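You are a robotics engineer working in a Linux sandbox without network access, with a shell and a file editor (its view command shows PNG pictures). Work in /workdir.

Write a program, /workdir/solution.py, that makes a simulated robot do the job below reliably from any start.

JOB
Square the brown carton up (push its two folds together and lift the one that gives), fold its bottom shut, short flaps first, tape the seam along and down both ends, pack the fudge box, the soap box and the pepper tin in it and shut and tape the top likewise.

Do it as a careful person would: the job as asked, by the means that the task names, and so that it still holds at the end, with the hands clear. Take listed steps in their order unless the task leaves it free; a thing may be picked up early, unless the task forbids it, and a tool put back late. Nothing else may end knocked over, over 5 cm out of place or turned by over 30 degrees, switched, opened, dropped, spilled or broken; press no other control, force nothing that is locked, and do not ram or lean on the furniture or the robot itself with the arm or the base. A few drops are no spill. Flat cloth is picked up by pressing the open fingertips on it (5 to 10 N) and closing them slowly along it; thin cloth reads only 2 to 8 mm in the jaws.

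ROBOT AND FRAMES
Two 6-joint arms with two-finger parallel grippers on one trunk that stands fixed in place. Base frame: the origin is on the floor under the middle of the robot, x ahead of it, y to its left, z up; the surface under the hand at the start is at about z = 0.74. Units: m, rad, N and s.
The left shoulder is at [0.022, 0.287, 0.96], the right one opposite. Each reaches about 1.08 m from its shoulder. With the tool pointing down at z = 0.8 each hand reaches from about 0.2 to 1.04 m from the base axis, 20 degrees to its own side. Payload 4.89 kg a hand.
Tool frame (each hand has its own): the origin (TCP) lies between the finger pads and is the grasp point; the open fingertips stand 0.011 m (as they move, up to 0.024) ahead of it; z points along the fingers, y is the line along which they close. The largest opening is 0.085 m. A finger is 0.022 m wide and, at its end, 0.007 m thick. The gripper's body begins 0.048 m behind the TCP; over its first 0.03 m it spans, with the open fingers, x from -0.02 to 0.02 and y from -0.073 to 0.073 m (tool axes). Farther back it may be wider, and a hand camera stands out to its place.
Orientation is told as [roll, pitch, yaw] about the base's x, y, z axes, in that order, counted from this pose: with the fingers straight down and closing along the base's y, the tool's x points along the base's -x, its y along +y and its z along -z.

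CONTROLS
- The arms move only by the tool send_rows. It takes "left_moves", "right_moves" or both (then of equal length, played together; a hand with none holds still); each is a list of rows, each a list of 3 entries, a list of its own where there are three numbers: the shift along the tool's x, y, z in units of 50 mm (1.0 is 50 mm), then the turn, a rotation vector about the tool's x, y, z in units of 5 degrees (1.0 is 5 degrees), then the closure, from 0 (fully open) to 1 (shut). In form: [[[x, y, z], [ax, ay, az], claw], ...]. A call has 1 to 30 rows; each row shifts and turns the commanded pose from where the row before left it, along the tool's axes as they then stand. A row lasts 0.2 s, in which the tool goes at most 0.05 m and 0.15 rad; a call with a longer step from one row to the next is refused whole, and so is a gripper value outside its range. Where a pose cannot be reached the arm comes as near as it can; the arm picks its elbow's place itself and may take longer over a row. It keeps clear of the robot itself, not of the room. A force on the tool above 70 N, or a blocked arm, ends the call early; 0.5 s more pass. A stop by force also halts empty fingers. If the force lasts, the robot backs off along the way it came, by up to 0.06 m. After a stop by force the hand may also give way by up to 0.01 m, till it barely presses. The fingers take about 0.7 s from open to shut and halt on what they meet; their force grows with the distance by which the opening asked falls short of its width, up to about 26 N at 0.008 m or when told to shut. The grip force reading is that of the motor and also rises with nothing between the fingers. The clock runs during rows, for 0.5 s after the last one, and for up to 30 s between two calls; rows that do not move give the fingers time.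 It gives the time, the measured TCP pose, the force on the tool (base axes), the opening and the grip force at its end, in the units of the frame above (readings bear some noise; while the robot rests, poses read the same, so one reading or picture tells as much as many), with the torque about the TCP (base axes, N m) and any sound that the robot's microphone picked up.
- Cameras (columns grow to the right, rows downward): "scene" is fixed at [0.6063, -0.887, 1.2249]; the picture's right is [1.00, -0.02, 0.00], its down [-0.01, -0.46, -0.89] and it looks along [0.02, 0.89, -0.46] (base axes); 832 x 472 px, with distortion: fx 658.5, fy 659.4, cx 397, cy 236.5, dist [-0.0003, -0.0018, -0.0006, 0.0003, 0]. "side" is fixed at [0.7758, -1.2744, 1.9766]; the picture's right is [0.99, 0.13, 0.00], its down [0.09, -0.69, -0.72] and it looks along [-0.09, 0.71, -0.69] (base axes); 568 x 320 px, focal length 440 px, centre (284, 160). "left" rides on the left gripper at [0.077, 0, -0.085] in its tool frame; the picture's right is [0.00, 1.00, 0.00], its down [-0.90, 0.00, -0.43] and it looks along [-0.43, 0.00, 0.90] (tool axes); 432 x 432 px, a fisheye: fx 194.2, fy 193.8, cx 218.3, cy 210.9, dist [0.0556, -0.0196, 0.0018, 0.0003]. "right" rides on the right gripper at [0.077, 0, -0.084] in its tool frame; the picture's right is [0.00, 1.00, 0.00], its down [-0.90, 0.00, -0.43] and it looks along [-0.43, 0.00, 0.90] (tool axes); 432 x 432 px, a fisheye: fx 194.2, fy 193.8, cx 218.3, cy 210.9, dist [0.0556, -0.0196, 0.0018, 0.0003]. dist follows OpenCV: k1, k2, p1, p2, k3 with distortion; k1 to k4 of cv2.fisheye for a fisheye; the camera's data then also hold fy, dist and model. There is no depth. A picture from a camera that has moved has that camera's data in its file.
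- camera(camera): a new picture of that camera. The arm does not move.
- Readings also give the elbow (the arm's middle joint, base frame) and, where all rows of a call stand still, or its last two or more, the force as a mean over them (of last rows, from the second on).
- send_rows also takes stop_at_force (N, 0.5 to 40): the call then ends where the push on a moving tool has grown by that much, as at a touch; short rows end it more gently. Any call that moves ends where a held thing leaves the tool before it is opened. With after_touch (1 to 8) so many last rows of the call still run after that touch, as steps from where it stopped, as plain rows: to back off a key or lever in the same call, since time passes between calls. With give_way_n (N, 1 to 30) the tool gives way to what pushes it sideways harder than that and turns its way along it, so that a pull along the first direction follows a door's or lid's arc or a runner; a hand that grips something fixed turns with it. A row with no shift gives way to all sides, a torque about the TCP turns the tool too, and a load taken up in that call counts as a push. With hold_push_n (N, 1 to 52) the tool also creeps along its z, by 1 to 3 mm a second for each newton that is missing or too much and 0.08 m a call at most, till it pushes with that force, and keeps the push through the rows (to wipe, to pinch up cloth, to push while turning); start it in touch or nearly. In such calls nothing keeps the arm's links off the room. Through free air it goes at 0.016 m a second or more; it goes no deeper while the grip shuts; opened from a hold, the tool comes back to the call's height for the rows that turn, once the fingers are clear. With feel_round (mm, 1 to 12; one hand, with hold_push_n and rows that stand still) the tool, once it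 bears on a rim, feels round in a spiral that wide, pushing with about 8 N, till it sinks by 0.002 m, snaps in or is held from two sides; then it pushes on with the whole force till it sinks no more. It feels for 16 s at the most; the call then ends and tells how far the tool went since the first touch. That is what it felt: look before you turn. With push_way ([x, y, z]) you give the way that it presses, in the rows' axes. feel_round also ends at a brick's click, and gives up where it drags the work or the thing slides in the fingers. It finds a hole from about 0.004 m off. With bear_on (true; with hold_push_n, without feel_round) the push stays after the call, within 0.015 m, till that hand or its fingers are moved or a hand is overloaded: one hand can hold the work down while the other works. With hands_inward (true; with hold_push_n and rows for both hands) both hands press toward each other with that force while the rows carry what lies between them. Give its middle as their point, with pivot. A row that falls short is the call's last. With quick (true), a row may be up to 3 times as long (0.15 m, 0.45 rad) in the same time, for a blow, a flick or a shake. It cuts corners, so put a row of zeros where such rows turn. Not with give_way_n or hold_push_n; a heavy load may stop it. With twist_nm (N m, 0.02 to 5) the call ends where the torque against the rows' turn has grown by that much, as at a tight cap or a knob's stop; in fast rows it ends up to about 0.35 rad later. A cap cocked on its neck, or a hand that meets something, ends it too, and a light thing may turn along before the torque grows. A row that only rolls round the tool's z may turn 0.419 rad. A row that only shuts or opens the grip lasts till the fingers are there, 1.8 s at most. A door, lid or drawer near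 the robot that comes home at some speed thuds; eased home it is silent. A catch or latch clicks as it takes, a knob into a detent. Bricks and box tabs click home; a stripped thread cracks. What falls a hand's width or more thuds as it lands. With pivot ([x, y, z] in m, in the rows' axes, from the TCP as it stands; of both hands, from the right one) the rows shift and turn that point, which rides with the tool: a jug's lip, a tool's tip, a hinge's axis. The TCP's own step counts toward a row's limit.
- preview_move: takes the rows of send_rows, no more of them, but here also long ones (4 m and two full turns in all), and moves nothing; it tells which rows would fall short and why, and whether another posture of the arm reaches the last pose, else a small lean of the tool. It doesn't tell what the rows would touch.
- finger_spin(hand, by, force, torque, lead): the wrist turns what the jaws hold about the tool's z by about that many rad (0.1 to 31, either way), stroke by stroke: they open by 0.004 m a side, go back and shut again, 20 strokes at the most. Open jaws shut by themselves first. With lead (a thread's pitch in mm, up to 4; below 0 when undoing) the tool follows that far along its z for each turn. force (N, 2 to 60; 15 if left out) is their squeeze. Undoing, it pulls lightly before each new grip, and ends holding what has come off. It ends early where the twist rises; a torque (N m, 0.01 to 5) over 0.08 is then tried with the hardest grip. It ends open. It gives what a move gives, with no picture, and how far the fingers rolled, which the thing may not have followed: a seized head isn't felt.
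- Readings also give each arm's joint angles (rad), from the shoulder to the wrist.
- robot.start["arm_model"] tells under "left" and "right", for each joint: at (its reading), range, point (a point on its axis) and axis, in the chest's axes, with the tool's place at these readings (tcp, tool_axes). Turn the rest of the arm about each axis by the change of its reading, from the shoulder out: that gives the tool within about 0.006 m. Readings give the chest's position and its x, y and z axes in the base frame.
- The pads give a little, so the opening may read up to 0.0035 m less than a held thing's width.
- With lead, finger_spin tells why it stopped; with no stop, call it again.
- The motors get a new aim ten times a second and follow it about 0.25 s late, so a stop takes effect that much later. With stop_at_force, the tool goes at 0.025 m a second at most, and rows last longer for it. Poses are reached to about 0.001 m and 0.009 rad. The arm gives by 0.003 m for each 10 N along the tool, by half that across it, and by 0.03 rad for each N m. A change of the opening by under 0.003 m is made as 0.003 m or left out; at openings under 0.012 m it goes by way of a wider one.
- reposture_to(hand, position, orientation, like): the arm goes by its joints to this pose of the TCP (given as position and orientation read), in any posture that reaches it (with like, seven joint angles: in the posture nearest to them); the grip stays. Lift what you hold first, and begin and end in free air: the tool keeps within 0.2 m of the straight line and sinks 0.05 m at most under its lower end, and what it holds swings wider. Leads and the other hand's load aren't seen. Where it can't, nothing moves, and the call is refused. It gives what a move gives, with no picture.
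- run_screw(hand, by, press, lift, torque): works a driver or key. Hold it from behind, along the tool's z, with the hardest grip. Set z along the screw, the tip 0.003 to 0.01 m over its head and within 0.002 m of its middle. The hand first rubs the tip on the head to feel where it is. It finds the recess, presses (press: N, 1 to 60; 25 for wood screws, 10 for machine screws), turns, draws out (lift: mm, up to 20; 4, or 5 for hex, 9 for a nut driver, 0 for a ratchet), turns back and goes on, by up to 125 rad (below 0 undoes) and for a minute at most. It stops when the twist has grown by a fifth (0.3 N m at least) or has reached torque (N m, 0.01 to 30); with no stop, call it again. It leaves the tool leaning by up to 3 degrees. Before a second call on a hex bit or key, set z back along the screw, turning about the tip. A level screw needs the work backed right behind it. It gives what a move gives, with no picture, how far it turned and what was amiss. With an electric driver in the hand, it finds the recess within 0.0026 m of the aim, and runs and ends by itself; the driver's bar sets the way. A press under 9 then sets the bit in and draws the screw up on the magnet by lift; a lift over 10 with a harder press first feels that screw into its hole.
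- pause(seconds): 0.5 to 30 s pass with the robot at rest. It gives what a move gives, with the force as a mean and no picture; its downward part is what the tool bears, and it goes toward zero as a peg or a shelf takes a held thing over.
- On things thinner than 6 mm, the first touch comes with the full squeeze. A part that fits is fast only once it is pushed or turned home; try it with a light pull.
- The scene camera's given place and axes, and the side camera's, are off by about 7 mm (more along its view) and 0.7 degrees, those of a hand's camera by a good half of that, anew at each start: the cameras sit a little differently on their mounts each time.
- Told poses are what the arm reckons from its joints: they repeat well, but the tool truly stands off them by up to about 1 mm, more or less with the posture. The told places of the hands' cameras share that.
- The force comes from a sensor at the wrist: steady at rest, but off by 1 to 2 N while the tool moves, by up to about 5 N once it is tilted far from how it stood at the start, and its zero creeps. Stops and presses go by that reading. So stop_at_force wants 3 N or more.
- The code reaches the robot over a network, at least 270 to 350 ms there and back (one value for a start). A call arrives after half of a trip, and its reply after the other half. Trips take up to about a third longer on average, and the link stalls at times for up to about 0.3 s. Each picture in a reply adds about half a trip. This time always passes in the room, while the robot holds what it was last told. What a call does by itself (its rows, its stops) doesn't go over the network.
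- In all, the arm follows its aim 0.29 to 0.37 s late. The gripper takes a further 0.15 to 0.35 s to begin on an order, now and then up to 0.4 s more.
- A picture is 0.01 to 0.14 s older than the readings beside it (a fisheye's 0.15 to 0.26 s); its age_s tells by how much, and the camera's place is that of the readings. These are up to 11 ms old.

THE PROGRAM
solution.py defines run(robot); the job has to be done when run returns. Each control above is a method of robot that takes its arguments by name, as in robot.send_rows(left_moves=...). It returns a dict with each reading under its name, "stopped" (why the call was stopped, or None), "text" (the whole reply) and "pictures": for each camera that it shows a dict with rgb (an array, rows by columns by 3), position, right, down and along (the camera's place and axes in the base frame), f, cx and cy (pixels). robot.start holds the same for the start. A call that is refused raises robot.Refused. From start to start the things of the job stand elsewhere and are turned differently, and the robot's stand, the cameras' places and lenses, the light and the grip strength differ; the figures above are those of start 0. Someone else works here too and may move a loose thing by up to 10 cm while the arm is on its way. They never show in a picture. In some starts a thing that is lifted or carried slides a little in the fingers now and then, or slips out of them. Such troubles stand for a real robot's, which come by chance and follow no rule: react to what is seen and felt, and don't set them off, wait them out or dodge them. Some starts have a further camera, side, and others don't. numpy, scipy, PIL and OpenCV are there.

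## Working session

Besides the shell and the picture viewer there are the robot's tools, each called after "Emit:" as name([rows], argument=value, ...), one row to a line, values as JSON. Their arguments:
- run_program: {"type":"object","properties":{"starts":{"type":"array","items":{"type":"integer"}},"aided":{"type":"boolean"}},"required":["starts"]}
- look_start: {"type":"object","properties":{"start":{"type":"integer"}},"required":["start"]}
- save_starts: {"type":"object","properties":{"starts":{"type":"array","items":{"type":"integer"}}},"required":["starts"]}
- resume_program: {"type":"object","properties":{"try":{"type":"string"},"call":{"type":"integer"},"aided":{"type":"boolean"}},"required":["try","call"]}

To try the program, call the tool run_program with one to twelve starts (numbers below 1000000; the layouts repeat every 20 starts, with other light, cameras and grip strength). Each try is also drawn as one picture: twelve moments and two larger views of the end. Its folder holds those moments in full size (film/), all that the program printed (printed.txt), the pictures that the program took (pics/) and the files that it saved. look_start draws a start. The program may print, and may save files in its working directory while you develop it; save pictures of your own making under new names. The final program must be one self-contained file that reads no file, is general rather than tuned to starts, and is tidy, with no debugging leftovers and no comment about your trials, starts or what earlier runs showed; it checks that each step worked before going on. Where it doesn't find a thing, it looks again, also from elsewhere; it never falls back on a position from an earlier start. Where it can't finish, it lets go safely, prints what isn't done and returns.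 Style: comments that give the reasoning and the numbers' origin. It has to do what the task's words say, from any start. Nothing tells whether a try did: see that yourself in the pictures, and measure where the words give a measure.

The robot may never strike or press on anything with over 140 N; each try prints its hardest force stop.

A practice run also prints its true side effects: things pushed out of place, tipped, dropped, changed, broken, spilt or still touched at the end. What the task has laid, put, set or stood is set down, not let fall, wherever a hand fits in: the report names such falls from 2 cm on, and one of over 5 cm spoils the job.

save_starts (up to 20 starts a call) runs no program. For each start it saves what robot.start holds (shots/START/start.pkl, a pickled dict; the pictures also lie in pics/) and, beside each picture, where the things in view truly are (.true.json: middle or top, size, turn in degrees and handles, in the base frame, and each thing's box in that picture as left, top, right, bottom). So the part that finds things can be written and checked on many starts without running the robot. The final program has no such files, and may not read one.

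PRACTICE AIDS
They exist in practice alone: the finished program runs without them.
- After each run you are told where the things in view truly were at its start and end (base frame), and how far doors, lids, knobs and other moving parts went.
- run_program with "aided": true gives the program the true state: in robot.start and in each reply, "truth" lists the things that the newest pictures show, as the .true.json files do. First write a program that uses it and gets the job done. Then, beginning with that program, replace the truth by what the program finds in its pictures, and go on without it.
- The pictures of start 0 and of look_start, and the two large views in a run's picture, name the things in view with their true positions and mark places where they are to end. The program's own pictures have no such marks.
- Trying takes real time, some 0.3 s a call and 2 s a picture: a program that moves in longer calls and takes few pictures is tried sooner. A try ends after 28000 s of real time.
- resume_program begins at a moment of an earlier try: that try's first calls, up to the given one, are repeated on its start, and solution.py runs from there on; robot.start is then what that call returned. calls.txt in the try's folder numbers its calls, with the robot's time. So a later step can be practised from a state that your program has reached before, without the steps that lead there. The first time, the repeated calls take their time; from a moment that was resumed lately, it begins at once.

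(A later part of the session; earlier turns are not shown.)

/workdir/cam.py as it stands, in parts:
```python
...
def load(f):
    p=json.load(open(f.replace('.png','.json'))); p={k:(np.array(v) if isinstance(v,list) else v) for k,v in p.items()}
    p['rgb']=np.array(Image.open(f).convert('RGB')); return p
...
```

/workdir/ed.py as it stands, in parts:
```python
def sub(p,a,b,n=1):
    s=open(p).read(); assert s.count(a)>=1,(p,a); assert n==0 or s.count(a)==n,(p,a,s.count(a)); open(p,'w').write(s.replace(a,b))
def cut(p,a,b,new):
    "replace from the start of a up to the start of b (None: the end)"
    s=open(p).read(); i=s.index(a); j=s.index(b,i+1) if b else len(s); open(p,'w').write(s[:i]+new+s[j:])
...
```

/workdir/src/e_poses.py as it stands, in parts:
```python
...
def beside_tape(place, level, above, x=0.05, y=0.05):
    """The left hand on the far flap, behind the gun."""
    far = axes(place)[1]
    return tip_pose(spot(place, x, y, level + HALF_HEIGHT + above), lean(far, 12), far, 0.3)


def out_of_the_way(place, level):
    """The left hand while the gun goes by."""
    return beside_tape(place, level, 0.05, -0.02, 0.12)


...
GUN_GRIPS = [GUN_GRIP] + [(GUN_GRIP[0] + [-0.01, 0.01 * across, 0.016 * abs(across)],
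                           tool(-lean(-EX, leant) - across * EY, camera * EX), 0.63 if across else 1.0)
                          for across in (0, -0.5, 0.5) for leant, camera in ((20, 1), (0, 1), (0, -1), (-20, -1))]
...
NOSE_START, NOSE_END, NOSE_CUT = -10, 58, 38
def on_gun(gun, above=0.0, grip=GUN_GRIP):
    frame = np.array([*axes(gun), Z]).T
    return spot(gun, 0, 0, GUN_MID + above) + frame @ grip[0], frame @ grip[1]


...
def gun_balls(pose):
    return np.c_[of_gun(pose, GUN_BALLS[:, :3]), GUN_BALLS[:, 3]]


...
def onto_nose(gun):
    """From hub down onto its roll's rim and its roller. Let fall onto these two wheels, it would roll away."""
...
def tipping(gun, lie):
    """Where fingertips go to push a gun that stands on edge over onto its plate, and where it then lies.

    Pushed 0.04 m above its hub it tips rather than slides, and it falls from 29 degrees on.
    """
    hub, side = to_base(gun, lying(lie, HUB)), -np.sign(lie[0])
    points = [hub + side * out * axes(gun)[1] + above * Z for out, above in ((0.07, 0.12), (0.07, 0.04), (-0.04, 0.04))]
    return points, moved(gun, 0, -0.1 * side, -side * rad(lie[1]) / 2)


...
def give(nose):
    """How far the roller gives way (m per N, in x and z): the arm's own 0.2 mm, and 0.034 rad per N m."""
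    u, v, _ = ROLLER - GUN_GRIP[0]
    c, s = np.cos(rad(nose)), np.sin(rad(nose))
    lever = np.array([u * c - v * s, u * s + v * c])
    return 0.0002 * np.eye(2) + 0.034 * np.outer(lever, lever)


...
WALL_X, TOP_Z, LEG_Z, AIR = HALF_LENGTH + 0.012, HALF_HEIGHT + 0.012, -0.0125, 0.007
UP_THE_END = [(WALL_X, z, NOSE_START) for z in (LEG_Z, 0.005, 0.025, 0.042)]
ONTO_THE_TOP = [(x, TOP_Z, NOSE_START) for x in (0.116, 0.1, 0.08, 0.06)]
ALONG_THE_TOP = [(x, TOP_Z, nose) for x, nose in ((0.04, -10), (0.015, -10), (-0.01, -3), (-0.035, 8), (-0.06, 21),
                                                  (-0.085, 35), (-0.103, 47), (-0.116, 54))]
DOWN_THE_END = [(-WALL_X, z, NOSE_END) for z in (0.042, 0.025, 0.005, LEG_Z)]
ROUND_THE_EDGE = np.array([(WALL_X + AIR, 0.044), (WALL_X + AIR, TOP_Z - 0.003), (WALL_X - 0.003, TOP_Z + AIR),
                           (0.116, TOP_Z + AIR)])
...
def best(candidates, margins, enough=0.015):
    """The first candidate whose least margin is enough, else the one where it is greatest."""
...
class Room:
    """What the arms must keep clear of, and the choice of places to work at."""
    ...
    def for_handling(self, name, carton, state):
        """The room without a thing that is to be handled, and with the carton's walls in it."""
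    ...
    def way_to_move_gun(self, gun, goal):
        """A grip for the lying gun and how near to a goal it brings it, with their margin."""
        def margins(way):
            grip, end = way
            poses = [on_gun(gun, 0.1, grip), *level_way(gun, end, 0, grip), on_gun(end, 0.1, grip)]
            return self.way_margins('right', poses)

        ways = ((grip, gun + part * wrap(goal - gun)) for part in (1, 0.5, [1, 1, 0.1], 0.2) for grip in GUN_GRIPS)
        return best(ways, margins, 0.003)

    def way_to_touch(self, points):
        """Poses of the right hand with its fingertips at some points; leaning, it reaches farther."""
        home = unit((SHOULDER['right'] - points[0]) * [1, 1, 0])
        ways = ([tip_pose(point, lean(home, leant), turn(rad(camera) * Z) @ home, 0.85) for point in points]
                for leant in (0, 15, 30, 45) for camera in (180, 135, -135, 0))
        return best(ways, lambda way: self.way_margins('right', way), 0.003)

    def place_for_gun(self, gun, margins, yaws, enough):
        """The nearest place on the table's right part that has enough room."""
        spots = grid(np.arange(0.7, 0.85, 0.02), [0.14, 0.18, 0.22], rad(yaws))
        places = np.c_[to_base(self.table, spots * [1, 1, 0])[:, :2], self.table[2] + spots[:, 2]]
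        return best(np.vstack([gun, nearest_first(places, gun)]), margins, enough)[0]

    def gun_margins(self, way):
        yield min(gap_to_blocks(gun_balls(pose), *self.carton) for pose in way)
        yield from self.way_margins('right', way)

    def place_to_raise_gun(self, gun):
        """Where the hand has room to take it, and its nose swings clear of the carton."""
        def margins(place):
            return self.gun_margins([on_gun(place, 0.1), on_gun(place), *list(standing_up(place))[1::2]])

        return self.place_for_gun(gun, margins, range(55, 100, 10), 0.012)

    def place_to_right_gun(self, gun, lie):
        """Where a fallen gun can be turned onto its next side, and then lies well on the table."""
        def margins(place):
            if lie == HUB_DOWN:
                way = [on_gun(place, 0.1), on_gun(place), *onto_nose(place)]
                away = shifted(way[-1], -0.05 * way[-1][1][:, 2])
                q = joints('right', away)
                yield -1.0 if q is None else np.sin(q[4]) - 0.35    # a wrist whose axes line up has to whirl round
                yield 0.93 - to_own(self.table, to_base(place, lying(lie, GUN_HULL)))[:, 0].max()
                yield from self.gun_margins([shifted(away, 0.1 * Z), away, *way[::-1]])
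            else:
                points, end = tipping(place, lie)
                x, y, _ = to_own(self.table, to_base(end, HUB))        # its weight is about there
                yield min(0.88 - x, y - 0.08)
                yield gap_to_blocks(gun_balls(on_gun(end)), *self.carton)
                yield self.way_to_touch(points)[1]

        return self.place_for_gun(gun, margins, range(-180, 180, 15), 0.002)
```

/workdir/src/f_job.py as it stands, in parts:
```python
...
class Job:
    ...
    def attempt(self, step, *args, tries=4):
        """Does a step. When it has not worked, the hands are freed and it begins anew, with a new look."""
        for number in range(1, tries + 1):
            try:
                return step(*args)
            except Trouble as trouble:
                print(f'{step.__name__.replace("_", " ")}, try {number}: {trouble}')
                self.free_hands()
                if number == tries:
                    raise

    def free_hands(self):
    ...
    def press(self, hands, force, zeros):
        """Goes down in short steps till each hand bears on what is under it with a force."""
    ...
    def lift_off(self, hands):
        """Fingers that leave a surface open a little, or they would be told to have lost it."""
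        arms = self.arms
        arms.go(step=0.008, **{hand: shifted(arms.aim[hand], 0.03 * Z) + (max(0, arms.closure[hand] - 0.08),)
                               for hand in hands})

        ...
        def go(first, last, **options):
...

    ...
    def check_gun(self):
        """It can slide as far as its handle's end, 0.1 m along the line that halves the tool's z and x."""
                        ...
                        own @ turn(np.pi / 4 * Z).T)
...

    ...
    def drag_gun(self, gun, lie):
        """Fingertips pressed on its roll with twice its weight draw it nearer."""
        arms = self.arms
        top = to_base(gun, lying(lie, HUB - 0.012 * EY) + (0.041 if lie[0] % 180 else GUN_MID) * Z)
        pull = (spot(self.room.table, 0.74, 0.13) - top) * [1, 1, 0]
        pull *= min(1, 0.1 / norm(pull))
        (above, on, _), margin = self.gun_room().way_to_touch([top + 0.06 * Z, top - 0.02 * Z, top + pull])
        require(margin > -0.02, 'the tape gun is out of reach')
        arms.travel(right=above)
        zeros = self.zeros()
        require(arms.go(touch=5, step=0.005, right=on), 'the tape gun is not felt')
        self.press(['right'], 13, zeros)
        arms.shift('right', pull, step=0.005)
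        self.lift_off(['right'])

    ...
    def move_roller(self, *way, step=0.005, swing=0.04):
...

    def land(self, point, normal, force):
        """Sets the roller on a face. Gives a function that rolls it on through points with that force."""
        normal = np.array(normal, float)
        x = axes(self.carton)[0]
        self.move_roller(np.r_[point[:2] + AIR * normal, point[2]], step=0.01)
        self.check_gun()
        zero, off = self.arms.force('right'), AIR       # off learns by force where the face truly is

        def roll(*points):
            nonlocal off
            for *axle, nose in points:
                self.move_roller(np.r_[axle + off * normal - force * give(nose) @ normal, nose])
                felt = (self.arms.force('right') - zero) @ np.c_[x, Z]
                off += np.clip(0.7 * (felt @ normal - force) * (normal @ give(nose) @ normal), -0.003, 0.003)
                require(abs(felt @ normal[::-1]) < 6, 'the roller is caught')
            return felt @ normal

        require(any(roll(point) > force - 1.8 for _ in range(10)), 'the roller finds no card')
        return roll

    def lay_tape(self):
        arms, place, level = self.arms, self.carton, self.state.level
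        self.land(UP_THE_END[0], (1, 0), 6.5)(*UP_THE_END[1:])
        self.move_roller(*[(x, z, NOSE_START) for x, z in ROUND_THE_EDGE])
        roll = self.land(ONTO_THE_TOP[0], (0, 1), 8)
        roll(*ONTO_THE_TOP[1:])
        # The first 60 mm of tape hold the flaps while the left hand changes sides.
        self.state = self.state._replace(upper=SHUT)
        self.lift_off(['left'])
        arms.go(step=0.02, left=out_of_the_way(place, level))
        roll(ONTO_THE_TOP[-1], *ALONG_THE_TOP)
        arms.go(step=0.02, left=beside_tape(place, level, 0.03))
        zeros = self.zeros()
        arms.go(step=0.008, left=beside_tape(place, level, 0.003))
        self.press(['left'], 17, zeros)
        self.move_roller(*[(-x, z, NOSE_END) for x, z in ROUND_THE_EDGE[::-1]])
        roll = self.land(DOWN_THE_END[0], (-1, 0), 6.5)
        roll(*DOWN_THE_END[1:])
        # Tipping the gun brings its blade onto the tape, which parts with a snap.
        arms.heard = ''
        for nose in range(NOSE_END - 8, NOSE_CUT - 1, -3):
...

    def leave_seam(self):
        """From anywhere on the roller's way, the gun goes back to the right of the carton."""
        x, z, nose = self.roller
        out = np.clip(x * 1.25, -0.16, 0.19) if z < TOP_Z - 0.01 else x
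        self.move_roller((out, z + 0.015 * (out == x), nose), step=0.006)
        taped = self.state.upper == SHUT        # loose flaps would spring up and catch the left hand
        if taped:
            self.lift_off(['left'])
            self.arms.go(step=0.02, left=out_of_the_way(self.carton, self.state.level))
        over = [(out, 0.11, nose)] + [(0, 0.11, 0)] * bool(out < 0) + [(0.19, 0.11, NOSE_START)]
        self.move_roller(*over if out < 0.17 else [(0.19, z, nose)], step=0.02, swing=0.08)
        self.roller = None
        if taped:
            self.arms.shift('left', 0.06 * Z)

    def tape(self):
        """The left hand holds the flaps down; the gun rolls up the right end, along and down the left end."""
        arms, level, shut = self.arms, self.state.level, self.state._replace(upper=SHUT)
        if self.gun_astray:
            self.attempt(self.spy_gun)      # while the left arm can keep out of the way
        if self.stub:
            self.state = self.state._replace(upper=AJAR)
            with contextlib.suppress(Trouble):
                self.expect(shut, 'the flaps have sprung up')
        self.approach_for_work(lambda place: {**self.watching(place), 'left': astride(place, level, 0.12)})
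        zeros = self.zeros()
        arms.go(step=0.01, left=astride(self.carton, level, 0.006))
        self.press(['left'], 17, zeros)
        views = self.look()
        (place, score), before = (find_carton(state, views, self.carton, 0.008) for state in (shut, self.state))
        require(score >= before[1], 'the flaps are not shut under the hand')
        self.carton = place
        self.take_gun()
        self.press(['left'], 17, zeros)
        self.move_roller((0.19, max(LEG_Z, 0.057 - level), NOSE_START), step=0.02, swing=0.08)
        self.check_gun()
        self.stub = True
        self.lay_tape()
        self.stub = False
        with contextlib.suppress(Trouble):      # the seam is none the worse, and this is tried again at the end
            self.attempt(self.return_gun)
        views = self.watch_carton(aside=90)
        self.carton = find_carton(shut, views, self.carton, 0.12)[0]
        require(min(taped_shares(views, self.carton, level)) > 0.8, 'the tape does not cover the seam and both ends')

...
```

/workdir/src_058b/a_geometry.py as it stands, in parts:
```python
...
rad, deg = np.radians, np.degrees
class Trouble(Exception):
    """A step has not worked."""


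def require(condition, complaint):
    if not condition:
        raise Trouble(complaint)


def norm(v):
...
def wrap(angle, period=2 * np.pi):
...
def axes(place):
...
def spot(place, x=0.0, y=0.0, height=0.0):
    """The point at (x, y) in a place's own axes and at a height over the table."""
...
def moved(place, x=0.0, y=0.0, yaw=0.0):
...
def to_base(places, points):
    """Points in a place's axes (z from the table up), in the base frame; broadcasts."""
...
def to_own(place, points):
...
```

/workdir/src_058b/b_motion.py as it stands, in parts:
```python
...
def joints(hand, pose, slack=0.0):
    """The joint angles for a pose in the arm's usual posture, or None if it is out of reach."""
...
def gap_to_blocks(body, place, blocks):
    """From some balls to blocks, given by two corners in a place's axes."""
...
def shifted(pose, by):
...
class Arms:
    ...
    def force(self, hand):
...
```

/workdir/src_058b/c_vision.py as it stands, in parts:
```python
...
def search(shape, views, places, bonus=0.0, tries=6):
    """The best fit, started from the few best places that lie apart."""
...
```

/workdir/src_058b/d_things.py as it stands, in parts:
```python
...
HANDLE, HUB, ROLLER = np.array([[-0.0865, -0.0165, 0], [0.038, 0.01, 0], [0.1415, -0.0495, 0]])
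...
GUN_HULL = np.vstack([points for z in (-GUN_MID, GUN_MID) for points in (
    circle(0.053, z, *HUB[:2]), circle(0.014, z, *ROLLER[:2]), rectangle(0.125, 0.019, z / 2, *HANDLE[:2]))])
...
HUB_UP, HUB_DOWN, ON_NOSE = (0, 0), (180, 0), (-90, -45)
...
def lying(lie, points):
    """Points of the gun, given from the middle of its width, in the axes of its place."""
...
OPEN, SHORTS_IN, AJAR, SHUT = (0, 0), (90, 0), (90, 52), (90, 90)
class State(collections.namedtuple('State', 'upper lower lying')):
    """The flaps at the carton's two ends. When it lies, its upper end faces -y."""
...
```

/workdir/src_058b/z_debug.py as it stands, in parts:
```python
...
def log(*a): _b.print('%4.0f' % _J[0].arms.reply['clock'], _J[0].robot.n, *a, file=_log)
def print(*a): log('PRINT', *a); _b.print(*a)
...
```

View /workdir/v/a.png

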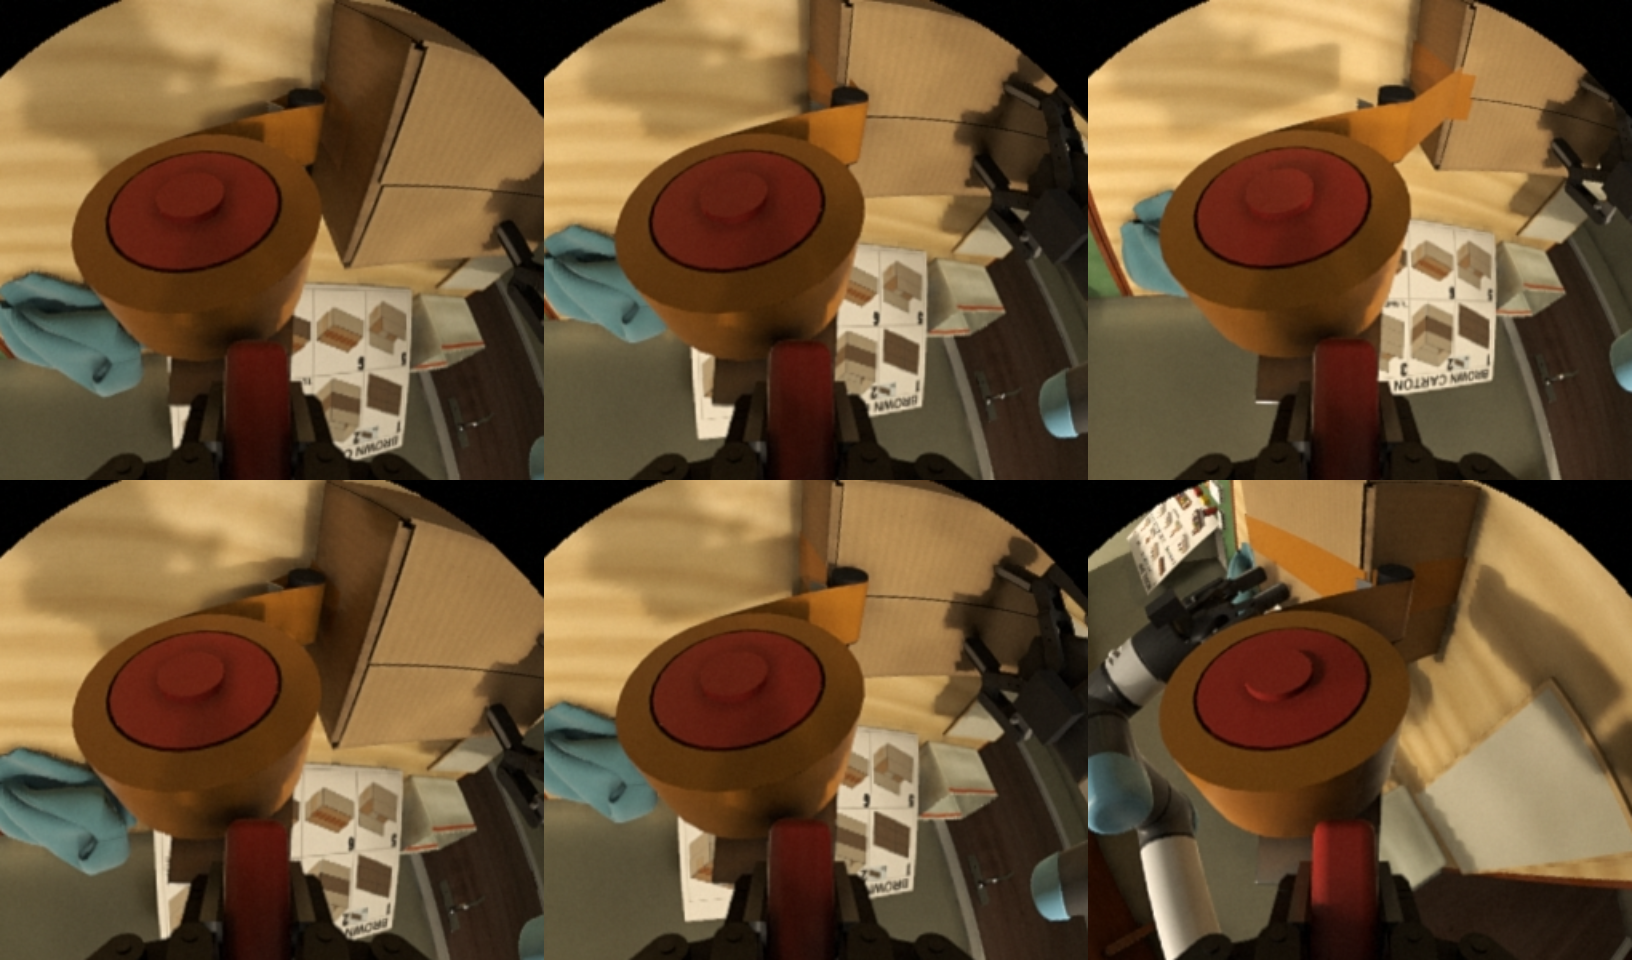

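```bash
cd /workdir; cat > t1.py <<'E'
from vt import *
import re,glob
rows=[]
for f in sorted(glob.glob('runs/04[5-9]*/log.txt')+glob.glob('runs/05*/log.txt')):
    err=None; L=open(f).read().split('\n'); rec={}
    for l in L:
        m=re.search(r' tape carton [\d.]+ moved .* err \[(-?\d+) (-?\d+) (\S+)\]',l)
        if m: err=int(m[1])
        m=re.search(r'roll (-?\d+) (-?\d+) n(-?\d+) at \[\s*(-?\d+)\.\s+(-?\d+)\.\s+(-?\d+)\.\s*\] F \[\s*(\S+)\s+(\S+)\s+([-\d.]+)',l)
        if not m: continue
        cx,cz,n,ax,ay,az=map(int,m.groups()[:6]); Fx,Fy,Fz=map(float,m.groups()[6:])
        if n==-10 and 140<cx<146 and cz<0: z0=Fx
        if n==-10 and 115<cx<140 and -13<=cz<=-8: rec={'first':ax}
        if n==-10 and 115<cx<140 and 43<=cz<=47 and rec:
            g=give(-10)[0,0]; rec.update(err=err,ax=ax,off=round(cx-137+6.5*g*1e3+0.7*(Fx-z0-6.5)*g*1e3,1))
        if n==58 and -140<cx<-110 and 27<=cz<=31 and 'ax' in rec and Fx<-4:
            print(f[5:17],rec,'far',ax); rows.append((rec['err'] if rec['err'] is not None else np.nan,rec['first'],rec['ax'],rec['off'],ax)); rec={}
R=np.array(rows); print(len(R),np.nanmean(R,0),np.nanstd(R,0)); ok=~np.isnan(R[:,0]); print(np.corrcoef(R[ok].T))
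E
python3 t1.py | tail -48 | cut -c1-110
```

```text
049_start201 {'first': 137, 'err': -1, 'ax': 136, 'off': np.float64(-0.8)} far -131
049_start201 {'first': 137, 'err': -2, 'ax': 136, 'off': np.float64(-0.4)} far -133
049_start203 {'first': 133, 'err': 1, 'ax': 132, 'off': np.float64(-6.3)} far -136
049_start203 {'first': 135, 'err': -1, 'ax': 134, 'off': np.float64(-4.7)} far -133
049_start207 {'first': 138, 'err': -2, 'ax': 138, 'off': np.float64(0.7)} far -129
049_start207 {'first': 138, 'err': -2, 'ax': 137, 'off': np.float64(0.3)} far -127
049_start208 {'first': 136, 'err': -1, 'ax': 134, 'off': np.float64(-2.4)} far -133
049_start208 {'first': 137, 'err': -1, 'ax': 135, 'off': np.float64(-3.2)} far -134
049_start210 {'first': 136, 'err': -2, 'ax': 135, 'off': np.float64(-3.8)} far -128
049_start211 {'first': 137, 'err': 5, 'ax': 136, 'off': np.float64(0.8)} far -133
049_start212 {'first': 135, 'err': -1, 'ax': 134, 'off': np.float64(-1.2)} far -135
049_start212 {'first': 135, 'err': -1, 'ax': 135, 'off': np.float64(-1.8)} far -135
049_start213 {'first': 135, 'err': -1, 'ax': 133, 'off': np.float64(-1.8)} far -133
049_start217 {'first': 138, 'err': -1, 'ax': 137, 'off': np.float64(1.4)} far -133
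049_start217 {'first': 137, 'err': -2, 'ax': 136, 'off': np.float64(-1.1)} far -133
049_start219 {'first': 136, 'err': 3, 'ax': 132, 'off': np.float64(-3.3)} far -132
049_start219 {'first': 137, 'err': -2, 'ax': 134, 'off': np.float64(-1.0)} far -132
050_start204 {'first': 134, 'err': 5, 'ax': 133, 'off': np.float64(-4.1)} far -134
051_start202 {'first': 137, 'err': -2, 'ax': 136, 'off': np.float64(-0.6)} far -132
051_start202 {'first': 135, 'err': -1, 'ax': 134, 'off': np.float64(-3.8)} far -135
051_start300 {'first': 135, 'err': 0, 'ax': 134, 'off': np.float64(-2.6)} far -124
051_start301 {'first': 135, 'err': 5, 'ax': 134, 'off': np.float64(-2.7)} far -135
051_start304 {'first': 134, 'err': -1, 'ax': 133, 'off': np.float64(-2.4)} far -135
051_start304 {'first': 136, 'err': 0, 'ax': 134, 'off': np.float64(-2.1)} far -134
051_start309 {'first': 134, 'err': 1, 'ax': 133, 'off': np.float64(-3.4)} far -137
051_start309 {'first': 135, 'err': 1, 'ax': 134, 'off': np.float64(-4.6)} far -136
051_start311 {'first': 130, 'err': -2, 'ax': 130, 'off': np.float64(-6.3)} far -141
051_start312 {'first': 135, 'err': -1, 'ax': 134, 'off': np.float64(-3.5)} far -132
051_start312 {'first': 135, 'err': 7, 'ax': 134, 'off': np.float64(-4.0)} far -132
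051_start315 {'first': 137, 'err': -1, 'ax': 136, 'off': np.float64(-0.9)} far -128
051_start315 {'first': 137, 'err': -2, 'ax': 136, 'off': np.float64(-1.1)} far -132
051_start316 {'first': 136, 'err': 0, 'ax': 135, 'off': np.float64(-1.7)} far -135
051_start316 {'first': 136, 'err': 0, 'ax': 134, 'off': np.float64(-2.0)} far -136
051_start318 {'first': 135, 'err': -1, 'ax': 134, 'off': np.float64(-2.3)} far -133
051_start318 {'first': 136, 'err': 0, 'ax': 135, 'off': np.float64(-1.6)} far -134
059_start501 {'first': 139, 'err': 4, 'ax': 137, 'off': np.float64(0.2)} far -132
059_start501 {'first': 137, 'err': -1, 'ax': 135, 'off': np.float64(-2.5)} far -133
059_start600 {'first': 135, 'err': 0, 'ax': 134, 'off': np.float64(-2.3)} far -134
059_start600 {'first': 137, 'err': 7, 'ax': 136, 'off': np.float64(-0.5)} far -133
059_start611 {'first': 134, 'err': 0, 'ax': 133, 'off': np.float64(-2.9)} far -133
059_start611 {'first': 134, 'err': 0, 'ax': 134, 'off': np.float64(-2.7)} far -133
41 [   0.171  135.732  134.537   -2.171 -133.   ] [2.468 1.608 1.548 1.745 2.837]
[[ 1.    -0.031 -0.088 -0.075 -0.104]
 [-0.031  1.     0.891  0.81   0.556]
 [-0.088  0.891  1.     0.826  0.539]
 [-0.075  0.81   0.826  1.     0.424]
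 [-0.104  0.556  0.539  0.424  1.   ]]
```

```bash
cd /workdir; nproc; grep -h "fallen gun\|>> right_gun\|>> drag_gun\|>> move_gun" runs/04[5-9]*/log.txt runs/05[0-6]*/log.txt | cut -c1-110 | head -70
```

```text
2
 842 420 fallen gun ((180, 0), np.True_) [0.892 0.106] -144 err [-2 31 2.8] z 0.767
 842 420 >> drag_gun
 878 434 fallen gun ((180, 0), np.True_) [0.802 0.122] -149 err [-2 36 -2.2] z 0.767
 878 434 >> move_gun
 917 449 fallen gun ((180, 0), np.True_) [0.713 0.141] 103 err [1 39 -1.8] z 0.767
 917 449 >> right_gun
 842 420 fallen gun ((180, 0), np.True_) [0.892 0.105] -144 err [-1 31 2.7] z 0.767
 842 420 >> drag_gun
 879 435 fallen gun ((180, 0), np.True_) [0.803 0.122] -149 err [-0 37 -2.2] z 0.767
 879 435 >> move_gun
 920 450 fallen gun ((180, 0), np.True_) [0.736 0.139] 91 err [-1 36 -0.3] z 0.767
 920 450 >> right_gun
 965 467 fallen gun ((-90, -45), np.True_) [0.731 0.146] 93 err [36 24 6.6] z 0.827
 965 467 >> right_gun
 999 478 fallen gun ((-90, -45), np.True_) [0.801 0.15 ] 83 err [37 22 5.1] z 0.827
 999 478 >> drag_gun
1033 492 fallen gun ((-90, -45), np.True_) [0.729 0.142] 82 err [35 20 3.5] z 0.827
1033 492 >> right_gun
1067 503 fallen gun ((0, 0), np.True_) [0.883 0.111] 137 err [0 3 -0.0] z 0.769
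1076 506 >> move_gun
1112 520 fallen gun ((0, 0), np.True_) [0.799 0.198] 105 err [-3 2 -0.3] z 0.769
1005 496 >> move_gun
1036 510 fallen gun ((0, 0), np.True_) [0.805 0.186] 117 err [-3 -1 0.4] z 0.769
 604 289 fallen gun ((-90, -45), np.False_) [0.496 0.33 ] 106 err [-166 103 -77.1] z 0.789
 618 295 fallen gun ((-90, -45), np.False_) [0.516 0.285] 120 err [-183 149 -63.0] z 0.789
 632 301 fallen gun ((180, 0), np.False_) [ 0.908 -0.001] -97 err [-561 454 80.6] z 0.789
 648 307 fallen gun ((-90, -45), np.False_) [0.102 0.273] 79 err [231 140 -104.3] z 0.789
 667 316 fallen gun ((-90, -45), np.False_) [0.485 0.318] 117 err [-155 115 -65.7] z 0.789
 681 322 fallen gun ((-90, -45), np.False_) [0.517 0.285] 120 err [-184 148 -63.3] z 0.789
 695 328 fallen gun ((180, 0), np.False_) [0.888 0.188] 88 err [-551 264 -95.2] z 0.789
 710 334 fallen gun ((-90, -45), np.False_) [0.108 0.275] 75 err [224 138 -108.0] z 0.789
 730 343 fallen gun ((-90, -45), np.False_) [0.505 0.325] 105 err [-174 108 -78.0] z 0.789
 744 349 fallen gun ((-90, -45), np.False_) [0.526 0.282] 116 err [-193 152 -66.5] z 0.789
 758 355 fallen gun ((180, 0), np.False_) [ 0.904 -0.   ] -99 err [-557 453 78.5] z 0.789
 773 361 fallen gun ((-90, -45), np.False_) [0.102 0.276] 76 err [230 137 -107.0] z 0.789
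1069 521 fallen gun ((0, 0), np.True_) [0.757 0.4  ] -157 err [126 -352 93.5] z 1.045
1069 521 >> drag_gun
1142 557 fallen gun ((0, 0), np.True_) [0.76  0.308] -154 err [-0 -1 -0.2] z 0.769
1153 560 >> move_gun
1186 575 fallen gun ((0, 0), np.True_) [0.806 0.179] 96 err [-2 1 0.9] z 0.769
 468 220 >> move_gun
 500 234 fallen gun ((0, 0), np.True_) [0.784 0.201] 86 err [-4 2 -0.1] z 0.769
```

```bash
cd /workdir; cat > e2.py <<'E'
from ed import *
sub(A,'''    """A step has not worked."""

''','''    """A step has not worked."""


class Failure(Exception):
    """Nor has any of its further tries."""

''')
sub(F,'''                if number == tries:
                    raise
''','''                if number == tries:
                    raise Failure(trouble) from trouble
''')
sub(F,'''        with contextlib.suppress(Trouble):      # the seam is none the worse''','''        with contextlib.suppress(Failure):      # the seam is none the worse''')
cut(F,'    def land(self, point, normal, force):','    def leave_seam(self):','''    def land(self, point, normal, force):
        """Sets the roller on a face. Gives a function that rolls it on through points with that force.

        That function gives how far out from its expected place the face is felt to be.
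        """
        normal = np.array(normal, float)
        x = axes(self.carton)[0]
        self.move_roller(np.r_[point[:2] + AIR * normal, point[2]], step=0.01)
        self.check_gun()
        zero, off, felt = self.arms.force('right'), AIR, np.zeros(2)

        def roll(*points):
            nonlocal off, felt
            for *axle, nose in points:
                self.move_roller(np.r_[axle + off * normal - force * give(nose) @ normal, nose])
                felt = (self.arms.force('right') - zero) @ np.c_[x, Z]
                off += np.clip(0.7 * (felt @ normal - force) * (normal @ give(nose) @ normal), -0.003, 0.003)
                require(abs(felt @ normal[::-1]) < 6, 'the roller is caught')
            return off

        for _ in range(10):
            roll(point)
            if felt @ normal > force - 1.8:
                return roll
        raise Trouble('the roller finds no card')

    def lay_tape(self):
        arms, level = self.arms, self.state.level
        off = self.land(UP_THE_END[0], (1, 0), 6.5)(*UP_THE_END[1:])
        # The roller lands only 9 mm from the edge, so it goes by where it has felt the wall, which gives by 2 mm.
        place = self.carton = moved(self.carton, min(off + 0.002, 0))
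        self.move_roller(*[(x, z, NOSE_START) for x, z in ROUND_THE_EDGE])
        roll = self.land(ONTO_THE_TOP[0], (0, 1), 8)
        roll(*ONTO_THE_TOP[1:])
        # The first 60 mm of tape hold the flaps while the left hand changes sides.
        self.state = self.state._replace(upper=SHUT)
        self.lift_off(['left'])
        arms.go(step=0.02, left=out_of_the_way(place, level))
        roll(ONTO_THE_TOP[-1], *ALONG_THE_TOP)
        arms.go(step=0.02, left=beside_tape(place, level, 0.03))
        zeros = self.zeros()
        arms.go(step=0.008, left=beside_tape(place, level, 0.003))
        self.press(['left'], 17, zeros)
        self.move_roller(*[(-x, z, NOSE_END) for x, z in ROUND_THE_EDGE[::-1]])
        roll = self.land(DOWN_THE_END[0], (-1, 0), 6.5)
        roll(*DOWN_THE_END[1:])
        # Tipping the gun brings its blade onto the tape, which parts with a snap. The blade may also catch.
        arms.heard = ''
        with contextlib.suppress(Trouble):
            for nose in range(NOSE_END - 8, NOSE_CUT - 1, -3):
                if 'snap' not in arms.heard:
                    roll((-WALL_X, LEG_Z, nose))
        if 'snap' not in arms.heard:
            # Then it parts when the gun, tipped farther, is drawn up and away.
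            self.move_roller((-WALL_X - 0.015, LEG_Z, NOSE_CUT - 8))
            self.leave_seam()
            require('snap' in arms.heard, 'the tape is not cut')

''')
sub(F,'''        out = np.clip(x * 1.25, -0.16, 0.19) if z < TOP_Z - 0.01 else x
        self.move_roller((out, z + 0.015 * (out == x), nose), step=0.006)
''','''        out = np.clip(x * 1.25, -0.16, 0.19) if z < TOP_Z - 0.01 else x
        if x < 0.17:        # a gun that has slid down beside the carton is left low, where a fall does less harm
            self.move_roller((out, z + 0.015 * (out == x), nose), step=0.006)
''')
sub(F,'''        over = [(out, 0.11, nose)] + [(0, 0.11, 0)] * bool(out < 0) + [(0.19, 0.11, NOSE_START)]
        self.move_roller(*over if out < 0.17 else [(0.19, z, nose)], step=0.02, swing=0.08)
''','''        if out < 0.16:
            over = [(out, 0.11, nose)] + [(0, 0.11, 0)] * bool(out < 0) + [(0.19, 0.11, NOSE_START)]
            self.move_roller(*over, step=0.02, swing=0.08)
''')
sub(F,'''        pull = (spot(self.room.table, 0.74, 0.13) - top) * [1, 1, 0]
''','''        pull = spot(self.room.table, 0.75, 0.13) - spot(gun)
''')
sub(E,'''    Pushed 0.04 m above its hub it tips rather than slides, and it falls from 29 degrees on.
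    """
    hub, side = to_base(gun, lying(lie, HUB)), -np.sign(lie[0])
    points = [hub + side * out * axes(gun)[1] + above * Z for out, above in ((0.07, 0.12), (0.07, 0.04), (-0.04, 0.04))]
''','''    They meet it 0.04 m above its hub and rise with the rim, or their friction would hold it
    down and it would slide. It falls from 29 degrees on.
    """
    hub, side = to_base(gun, lying(lie, HUB)), -np.sign(lie[0])
    points = [hub + side * out * axes(gun)[1] + up * Z for out, up in ((0.07, 0.12), (0.07, 0.024), (-0.04, 0.068))]
''')
sub(E,'''        ways = ((grip, gun + part * wrap(goal - gun)) for part in (1, 0.5, [1, 1, 0.1], 0.2) for grip in GUN_GRIPS)
        return best(ways, margins, 0.003)
''','''        # Where the wrist's end bars a large turn, the gun goes round the other way.
        short = wrap(goal - gun)
        other = [short - np.sign(short) * 2 * np.pi * Z] * bool(abs(short[2]) > 1)
        changes = [short, short / 2, *(part * long for long in other for part in (0.49, 0.33)),
                   short * [1, 1, 0.1], short / 5]
        return best(((grip, gun + change) for change in changes for grip in GUN_GRIPS), margins, 0.003)
''')
cut(E,'    def place_to_right_gun(self, gun, lie):',None,'''    def place_to_right_gun(self, gun, lie):
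        """Where a fallen gun can be turned onto its next side, and then lies well on the table."""
        def tipping_margins(place, lie):
            points, end = tipping(place, lie)
            x, y, _ = to_own(self.table, to_base(end, HUB))        # its weight is about there
            yield min(0.88 - x, y - 0.08)
            yield gap_to_blocks(gun_balls(on_gun(end)), *self.carton)
            yield self.way_to_touch(points)[1]

        def margins(place):
            if lie != HUB_DOWN:
                yield from tipping_margins(place, lie)
                return
            way = [on_gun(place, 0.1), on_gun(place), *onto_nose(place)]
            away = shifted(way[-1], -0.05 * way[-1][1][:, 2])
            q = joints('right', away)
            yield -1.0 if q is None else np.sin(q[4]) - 0.35    # a wrist whose axes line up has to whirl round
            yield 0.93 - to_own(self.table, to_base(place, lying(lie, GUN_HULL)))[:, 0].max()
            yield from self.gun_margins([shifted(away, 0.1 * Z), away, *way[::-1]])
            for yaw in (-0.15, 0.15):       # on its nose it cannot be gripped, and it may have swivelled a little
                yield from tipping_margins(moved(place, yaw=yaw), ON_NOSE)

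        return self.place_for_gun(gun, margins, range(-180, 180, 15), 0.002)
''')
E
python3 e2.py; sed -n '/def leave_seam/,/def tape/p' src/f_job.py; cat > t2.py <<'E'
from vt import *
exec(compile(open('/workdir/src/f_job.py').read(),'f','exec'),globals())
run,call,seed,N=sys.argv[1],sys.argv[2],int(sys.argv[3]),int(sys.argv[4])
S=pickle.load(open(f'runs/{run}/state_{call}.pkl','rb'))
r=Room.__new__(Room); r.__dict__.update(S['room'])
room=r.for_handling('tape gun',S['carton'],State(*S['state']))
rng=np.random.default_rng(seed); t0=time.time()
own=lambda g:'%.2f,%.2f,%.0f'%(*to_own(r.table,spot(g))[:2],deg(wrap(g[2]-r.table[2])))
cases=[(0.932,0.075,-125),(0.79,0.148,-124),(0.79,0.148,-140)]*(seed==0)+[(rng.uniform(.72,.9),rng.uniform(.07,.25),rng.uniform(-180,180)) for _ in range(N)]
for x,y,yaw in cases:
    gun=np.r_[spot(r.table,x,y)[:2],r.table[2]+rad(yaw)]; lie=HUB_DOWN; path=[own(gun)]; ok=False
    for _ in range(12):
        place = room.place_to_raise_gun(gun) if lie == HUB_UP else room.place_to_right_gun(gun, lie)
        (grip,goal),m=room.way_to_move_gun(gun, place)
        can = lie != ON_NOSE and m > -0.005
        if lie == HUB_UP and can: ok=True; break
        if lie != HUB_UP and norm(wrap(place - gun) * [1, 1, 0.1]) < 0.01:
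            if lie==HUB_DOWN: lie=ON_NOSE; gun=place+rng.normal(0,1,3)*[.004,.004,.08]; path.append('nose')
            else: gun=tipping(place,lie)[1]; lie=HUB_UP; path.append('tip')
        elif can: gun=goal+rng.normal(0,1,3)*[.003,.003,.03]; path.append('move')
        else:
            pull=spot(r.table,0.75,0.13)-spot(gun); pull*=min(1,.1/norm(pull)); gun=gun+pull*[1,1,0]+rng.normal(0,1,3)*[.003,.003,.05]; path.append('drag')
        path.append(own(gun))
    print(ok,len(path)//2,' '.join(path),'%.0fs'%(time.time()-t0),flush=True)
E
ls runs/059_start501/state_* | tr '\n' ' '; (timeout 200 python3 t2.py 059_start603 201 0 8 > v/o1.txt 2>&1 &) ; timeout 200 python3 t2.py 059_start603 201 1 11 > v/o2.txt 2>&1; sleep 3; cat v/o1.txt v/o2.txt | cut -c1-230
```

```text
    def leave_seam(self):
        """From anywhere on the roller's way, the gun goes back to the right of the carton."""
        x, z, nose = self.roller
        out = np.clip(x * 1.25, -0.16, 0.19) if z < TOP_Z - 0.01 else x
        if x < 0.17:        # a gun that has slid down beside the carton is left low, where a fall does less harm
            self.move_roller((out, z + 0.015 * (out == x), nose), step=0.006)
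        taped = self.state.upper == SHUT        # loose flaps would spring up and catch the left hand
        if taped:
            self.lift_off(['left'])
            self.arms.go(step=0.02, left=out_of_the_way(self.carton, self.state.level))
        if out < 0.16:
            over = [(out, 0.11, nose)] + [(0, 0.11, 0)] * bool(out < 0) + [(0.19, 0.11, NOSE_START)]
            self.move_roller(*over, step=0.02, swing=0.08)
        self.roller = None
        if taped:
            self.arms.shift('left', 0.06 * Z)

    def tape(self):
runs/059_start501/state_0.pkl runs/059_start501/state_105.pkl runs/059_start501/state_119.pkl runs/059_start501/state_15.pkl runs/059_start501/state_193.pkl runs/059_start501/state_217.pkl runs/059_start501/state_252.pkl runs/059_start501/state_270.pkl runs/059_start501/state_295.pkl runs/059_start501/state_320.pkl runs/059_start501/state_345.pkl runs/059_start501/state_359.pkl runs/059_start501/state_373.pkl runs/059_start501/state_388.pkl runs/059_start501/state_465.pkl runs/059_start501/state_59.pkl runs/059_start501/state_77.pkl runs/059_start501/state_91.pkl True 4 0.93,0.08,-125 move 0.83,0.11,-21 move 0.72,0.14,90 nose 0.72,0.13,90 tip 0.82,0.13,112 2s
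True 4 0.79,0.15,-124 move 0.76,0.15,-19 move 0.72,0.14,91 nose 0.73,0.14,98 tip 0.83,0.15,121 4s
True 4 0.79,0.15,-140 drag 0.75,0.13,-139 move 0.72,0.14,93 nose 0.72,0.15,92 tip 0.82,0.15,114 5s
True 3 0.83,0.12,-165 move 0.72,0.14,91 nose 0.71,0.13,93 tip 0.81,0.14,116 5s
True 3 0.72,0.22,149 move 0.70,0.18,89 nose 0.71,0.17,97 tip 0.81,0.19,119 5s
True 3 0.83,0.20,16 move 0.72,0.14,90 nose 0.72,0.15,92 tip 0.82,0.15,115 6s
True 4 0.89,0.22,-179 drag 0.80,0.16,-177 move 0.72,0.14,93 nose 0.72,0.13,94 tip 0.82,0.14,117 7s
True 3 0.87,0.08,83 move 0.72,0.14,90 nose 0.72,0.14,85 tip 0.81,0.13,108 7s
True 3 0.75,0.23,15 move 0.70,0.18,91 nose 0.70,0.18,99 tip 0.80,0.20,121 7s
True 3 0.77,0.15,-170 move 0.72,0.14,89 nose 0.71,0.14,94 tip 0.81,0.15,116 8s
True 3 0.74,0.19,53 move 0.70,0.18,88 nose 0.70,0.18,92 tip 0.80,0.18,115 8s
True 5 0.81,0.24,-128 drag 0.76,0.16,-126 move 0.74,0.15,-23 move 0.72,0.14,88 nose 0.72,0.14,84 tip 0.82,0.13,106 3s
True 3 0.89,0.13,-28 move 0.72,0.14,90 nose 0.72,0.14,94 tip 0.82,0.15,117 4s
True 3 0.87,0.14,18 move 0.72,0.14,91 nose 0.72,0.14,86 tip 0.82,0.13,109 4s
True 3 0.72,0.21,14 move 0.70,0.18,88 nose 0.70,0.18,89 tip 0.80,0.18,112 5s
True 3 0.78,0.21,-71 move 0.70,0.18,90 nose 0.70,0.17,94 tip 0.80,0.18,116 6s
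True 3 0.80,0.09,-35 move 0.72,0.14,92 nose 0.72,0.13,96 tip 0.82,0.14,118 7s
True 3 0.76,0.12,90 move 0.72,0.14,89 nose 0.71,0.14,87 tip 0.81,0.13,110 7s
True 3 0.77,0.16,173 move 0.72,0.14,87 nose 0.72,0.14,90 tip 0.82,0.14,113 8s
True 3 0.89,0.20,15 move 0.72,0.14,91 nose 0.72,0.14,92 tip 0.82,0.15,114 8s
True 3 0.77,0.10,169 move 0.72,0.14,92 nose 0.71,0.13,90 tip 0.81,0.13,113 8s
True 3 0.81,0.09,44 move 0.72,0.14,89 nose 0.72,0.14,92 tip 0.82,0.14,114 9s
```

```bash
cd /workdir; for r in 059_start600 059_start611 059_start557 051_start309 049_start210; do ls runs/$r/state_* | sed 's/.*state_//;s/.pkl//' | sort -n | tr '\n' ' '; echo; done; ls -d runs/0[45]*06 runs/0[45]*_start6 2>/dev/null; cat build.sh; sed -n '/^def run/,$p' src/z_debug.py | cut -c1-220
```

```text
0 15 77 95 109 123 137 214 238 256 274 299 324 349 363 377 392 469 
0 15 75 93 107 121 135 212 236 271 289 314 339 364 378 392 407 485 
0 15 60 78 92 106 120 194 218 261 279 304 329 354 368 382 398 475 
0 15 59 78 104 118 132 146 221 245 280 298 323 348 373 387 401 415 491 
0 15 44 62 76 90 104 183 207 243 261 286 311 336 350 364 379 460 
runs/051_start306
runs/057_start406
runs/058_start506
#!/bin/bash
# build.sh [state.pkl 'code']  -> dev solution
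cd /workdir; cat src/[a-f]_*.py src/z_debug.py > solution.py
if [ -n "$1" ]; then printf 'RESUME = ("/workdir/%s", """%s""")\n' "$1" "$2" >> solution.py; else echo 'RESUME = None' >> solution.py; fi
python3 -c "import ast;ast.parse(open('solution.py').read())"
def run(robot):
    job = _J[0] = Job(_Robot(robot))
    try:
        if RESUME:
            st = _pickle.load(open(RESUME[0], 'rb')); job.arms.aim, job.arms.closure = st.pop('aim'), st.pop('closure')
            room = Room(None); room.__dict__.update(st.pop('room')); job.__dict__.update(st, room=room); job.state = State(*job.state); job.robot.n = int(RESUME[0].split('_')[-1][:-4])
            exec(RESUME[1], globals(), {'self': job, 'S': [s for _, s in job.stages()]})
        else:
            for _, stage in job.stages(): stage()
        log('DONE'); _b.print('DONE')
    except Exception as e:
        log('FAILED', repr(e), '' if isinstance(e, Trouble) else _tb.format_exc()[-900:]); _b.print('FAILED', repr(e))
```

```bash
cd /workdir; ls runs/051_start306/state_* | sed 's/.*state_//;s/.pkl//' | sort -n | tr '\n' ' '; (for a in "059_start600 123" "059_start611 392" "059_start557 120" "051_start309 415" "049_start210 104" "059_start501 388"; do echo == $a; timeout 100 python3 t2.py $a 5 25; done > v/o1.txt 2>&1 &) ; ./build.sh runs/059_start603/state_147.pkl 'self.attempt(self.spy_gun, tries=1); self.attempt(self.return_gun, tries=1)'
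```

```text
0 15 60 78 95 109 123 137 143 148 151 154 157 160 163 166 169 172 175 178 182 196 199 202 205 208 211 214 217 220 223 226 229 232 236 249 252 255 258 261 264 267 270 273 276 279 282 285 289 303 306 309 312 315 318 321 324 327 330 333 336 339 343 358 361 364 367 370 373 376 379 382 385 388 391 394 
```

Emit:
resume_program(try="059_start603", call=147, aided=true)

```text
start 603: the program ran to its end; ended at 539 s after 84 calls; force stops 0; side effects: ship boat0 was pushed out of place; picture: runs/060_start603/film.png
truly, at the start (base frame, m): brown carton middle [0.646, -0.095, 0.742], turned -49.0 degrees; fudge box middle [0.581, 0.199, 0.767], turned 133.0 degrees; brown carton inside top [0.612, -0.125, 0.828], turned -49.0 degrees; soap box middle [0.5, 0.124, 0.766], turned 133.0 degrees; pepper tin middle [0.419, 0.049, 0.768], turned 133.0 degrees; narrow board middle [0.5, 0.124, 0.744], turned 133.0 degrees; brown carton back bottom flap middle [0.687, -0.285, 0.752], turned to 0.0 degrees (shut 90.0, open 0.0); brown carton front bottom flap middle [0.575, -0.157, 0.742], turned to 0.0 degrees (shut 90.0, open 0.0); brown carton left bottom flap middle [0.555, -0.128, 0.749], turned to 0.0 degrees (shut 90.0, open 0.0); brown carton right bottom flap middle [0.712, -0.309, 0.745], turned to -0.0 degrees (shut 90.0, open 0.0); brown carton back wall middle [0.757, -0.224, 0.752], turned to 178.0 degrees (shut 90.0, open 0.0); brown carton left wall middle [0.623, -0.069, 0.749], turned to 2.0 degrees (shut 90.0, open 0.0); brown carton right wall middle [0.781, -0.25, 0.745], turned to 2.0 degrees (shut 90.0, open 0.0); open gear bag middle [0.69, 0.386, 0.794]; brown carton left top flap middle [0.691, -0.01, 0.749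], turned to 0.0 degrees (shut 90.0, open 0.0); brown carton back top flap middle [0.828, -0.162, 0.752], turned to 0.0 degrees (shut 90.0, open 0.0)
truly, at the end (base frame, m): brown carton middle [0.619, -0.204, 0.876], turned -30.0 degrees; fudge box middle [0.581, 0.199, 0.767], turned 133.0 degrees; brown carton inside top [0.661, -0.128, 0.921], turned -30.0 degrees; soap box middle [0.5, 0.124, 0.766], turned 133.0 degrees; pepper tin middle [0.419, 0.049, 0.768], turned 133.0 degrees; red tape gun middle [0.948, -0.318, 0.769], turned 68.0 degrees; brown carton left bottom flap middle [0.595, -0.092, 0.922], turned to 91.3 degrees (shut 90.0, open 0.0); brown carton back bottom flap middle [0.693, -0.086, 0.953], turned to 53.4 degrees (shut 90.0, open 0.0); brown carton left wall middle [0.558, -0.07, 0.876], turned to 87.7 degrees (shut 90.0, open 0.0); brown carton back wall middle [0.71, -0.056, 0.876], turned to 92.3 degrees (shut 90.0, open 0.0); brown carton front bottom flap middle [0.636, -0.174, 0.953], turned to 53.4 degrees (shut 90.0, open 0.0); brown carton left top flap middle [0.558, -0.07, 0.787], turned to 0.0 degrees (shut 90.0, open 0.0); brown carton right wall middle [0.77, -0.19, 0.876], turned to 87.7 degrees (shut 90.0, open 0.0); lifeboat middle [1.096, -0.541, 0.746], turned 111.0 degrees; brown carton right bottom flap middle [0.733, -0.167, 0.923], turned to 90.0 degrees (shut 90.0, open 0.0); cabin block middle [1.174, -0.431, 0.747], turned -45.0 degrees
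truly, parts that move: brown carton back bottom flap turns from 90 (shut) to 0 (open) degrees: 0 at the start, 0 to 90.3 on the way, 53.4 at the end; brown carton front bottom flap turns from 90 (shut) to 0 (open) degrees: 0 at the start, 0 to 90.3 on the way, 53.4 at the end; brown carton left bottom flap turns from 90 (shut) to 0 (open) degrees: 0 at the start, 0 to 151.2 on the way, 91.3 at the end; brown carton right bottom flap turns from 90 (shut) to 0 (open) degrees: -0 at the start, -0 to 148.7 on the way, 90 at the end; brown carton back wall turns from 90 (shut) to 0 (open) degrees: 178 at the start, 47.1 to 178 on the way, 92.3 at the end; brown carton left wall turns from 90 (shut) to 0 (open) degrees: 2 at the start, 2 to 132.9 on the way, 87.7 at the end; brown carton right wall turns from 90 (shut) to 0 (open) degrees: 2 at the start, 2 to 132.9 on the way, 87.7 at the end; brown carton left top flap turns from 90 (shut) to 0 (open) degrees: 0 at the start, 0 to 0 on the way, 0 at the end
DONE
```

```bash
cd /workdir; grep -v "   roll" runs/060_start603/log.txt | cut -c1-150; grep -c True v/o1.txt; grep -v "^True" v/o1.txt | cut -c1-260; awk '/^True/{print $2}' v/o1.txt | sort | uniq -c | tr '\n' ' '; ./build.sh runs/059_start603/state_137.pkl 'self.free_hands(); self.attempt(self.tape, tries=2)'
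```

```text
 332 147 >> recover_gun
 346 156 fallen gun ((180, 0), np.True_) [0.932 0.076] -125 err - z 0
 346 156 >> move_gun
 387 171 fallen gun ((180, 0), np.True_) [0.824 0.108] -19 err [-5 32 -0.1] z 0.767
 387 171 >> move_gun
 424 186 fallen gun ((180, 0), np.True_) [0.717 0.142] 89 err [-3 35 -0.5] z 0.767
 424 186 >> right_gun
 444 192   ! right_gun<recover_gun<spy_gun ['touch']
 469 203 fallen gun ((-90, -45), np.True_) [0.708 0.145] 95 err [33 27 9.8] z 0.827
 469 203 >> right_gun
 504 214 fallen gun ((0, 0), np.True_) [0.863 0.139] 156 err [-0 3 0.3] z 0.769
 511 217 spy_gun gun 0.63 True  moved [-2 -3 0.1] err [-2 -0 0.4]
 514 220 spy_gun<return_gun gun 0.64 True  moved [0 0 0.0] err [-2 0 0.4]
 514 220 >> move_gun
 538 231 spy_gun<return_gun gun 0.68 True  moved [0 -0 -0.6] err [-2 -0 0.2]
 538 231 DONE
150
== 059_start600 123
== 059_start611 392
== 059_start557 120
== 051_start309 415
== 049_start210 104
== 059_start501 388
    138 3      12 4 
```

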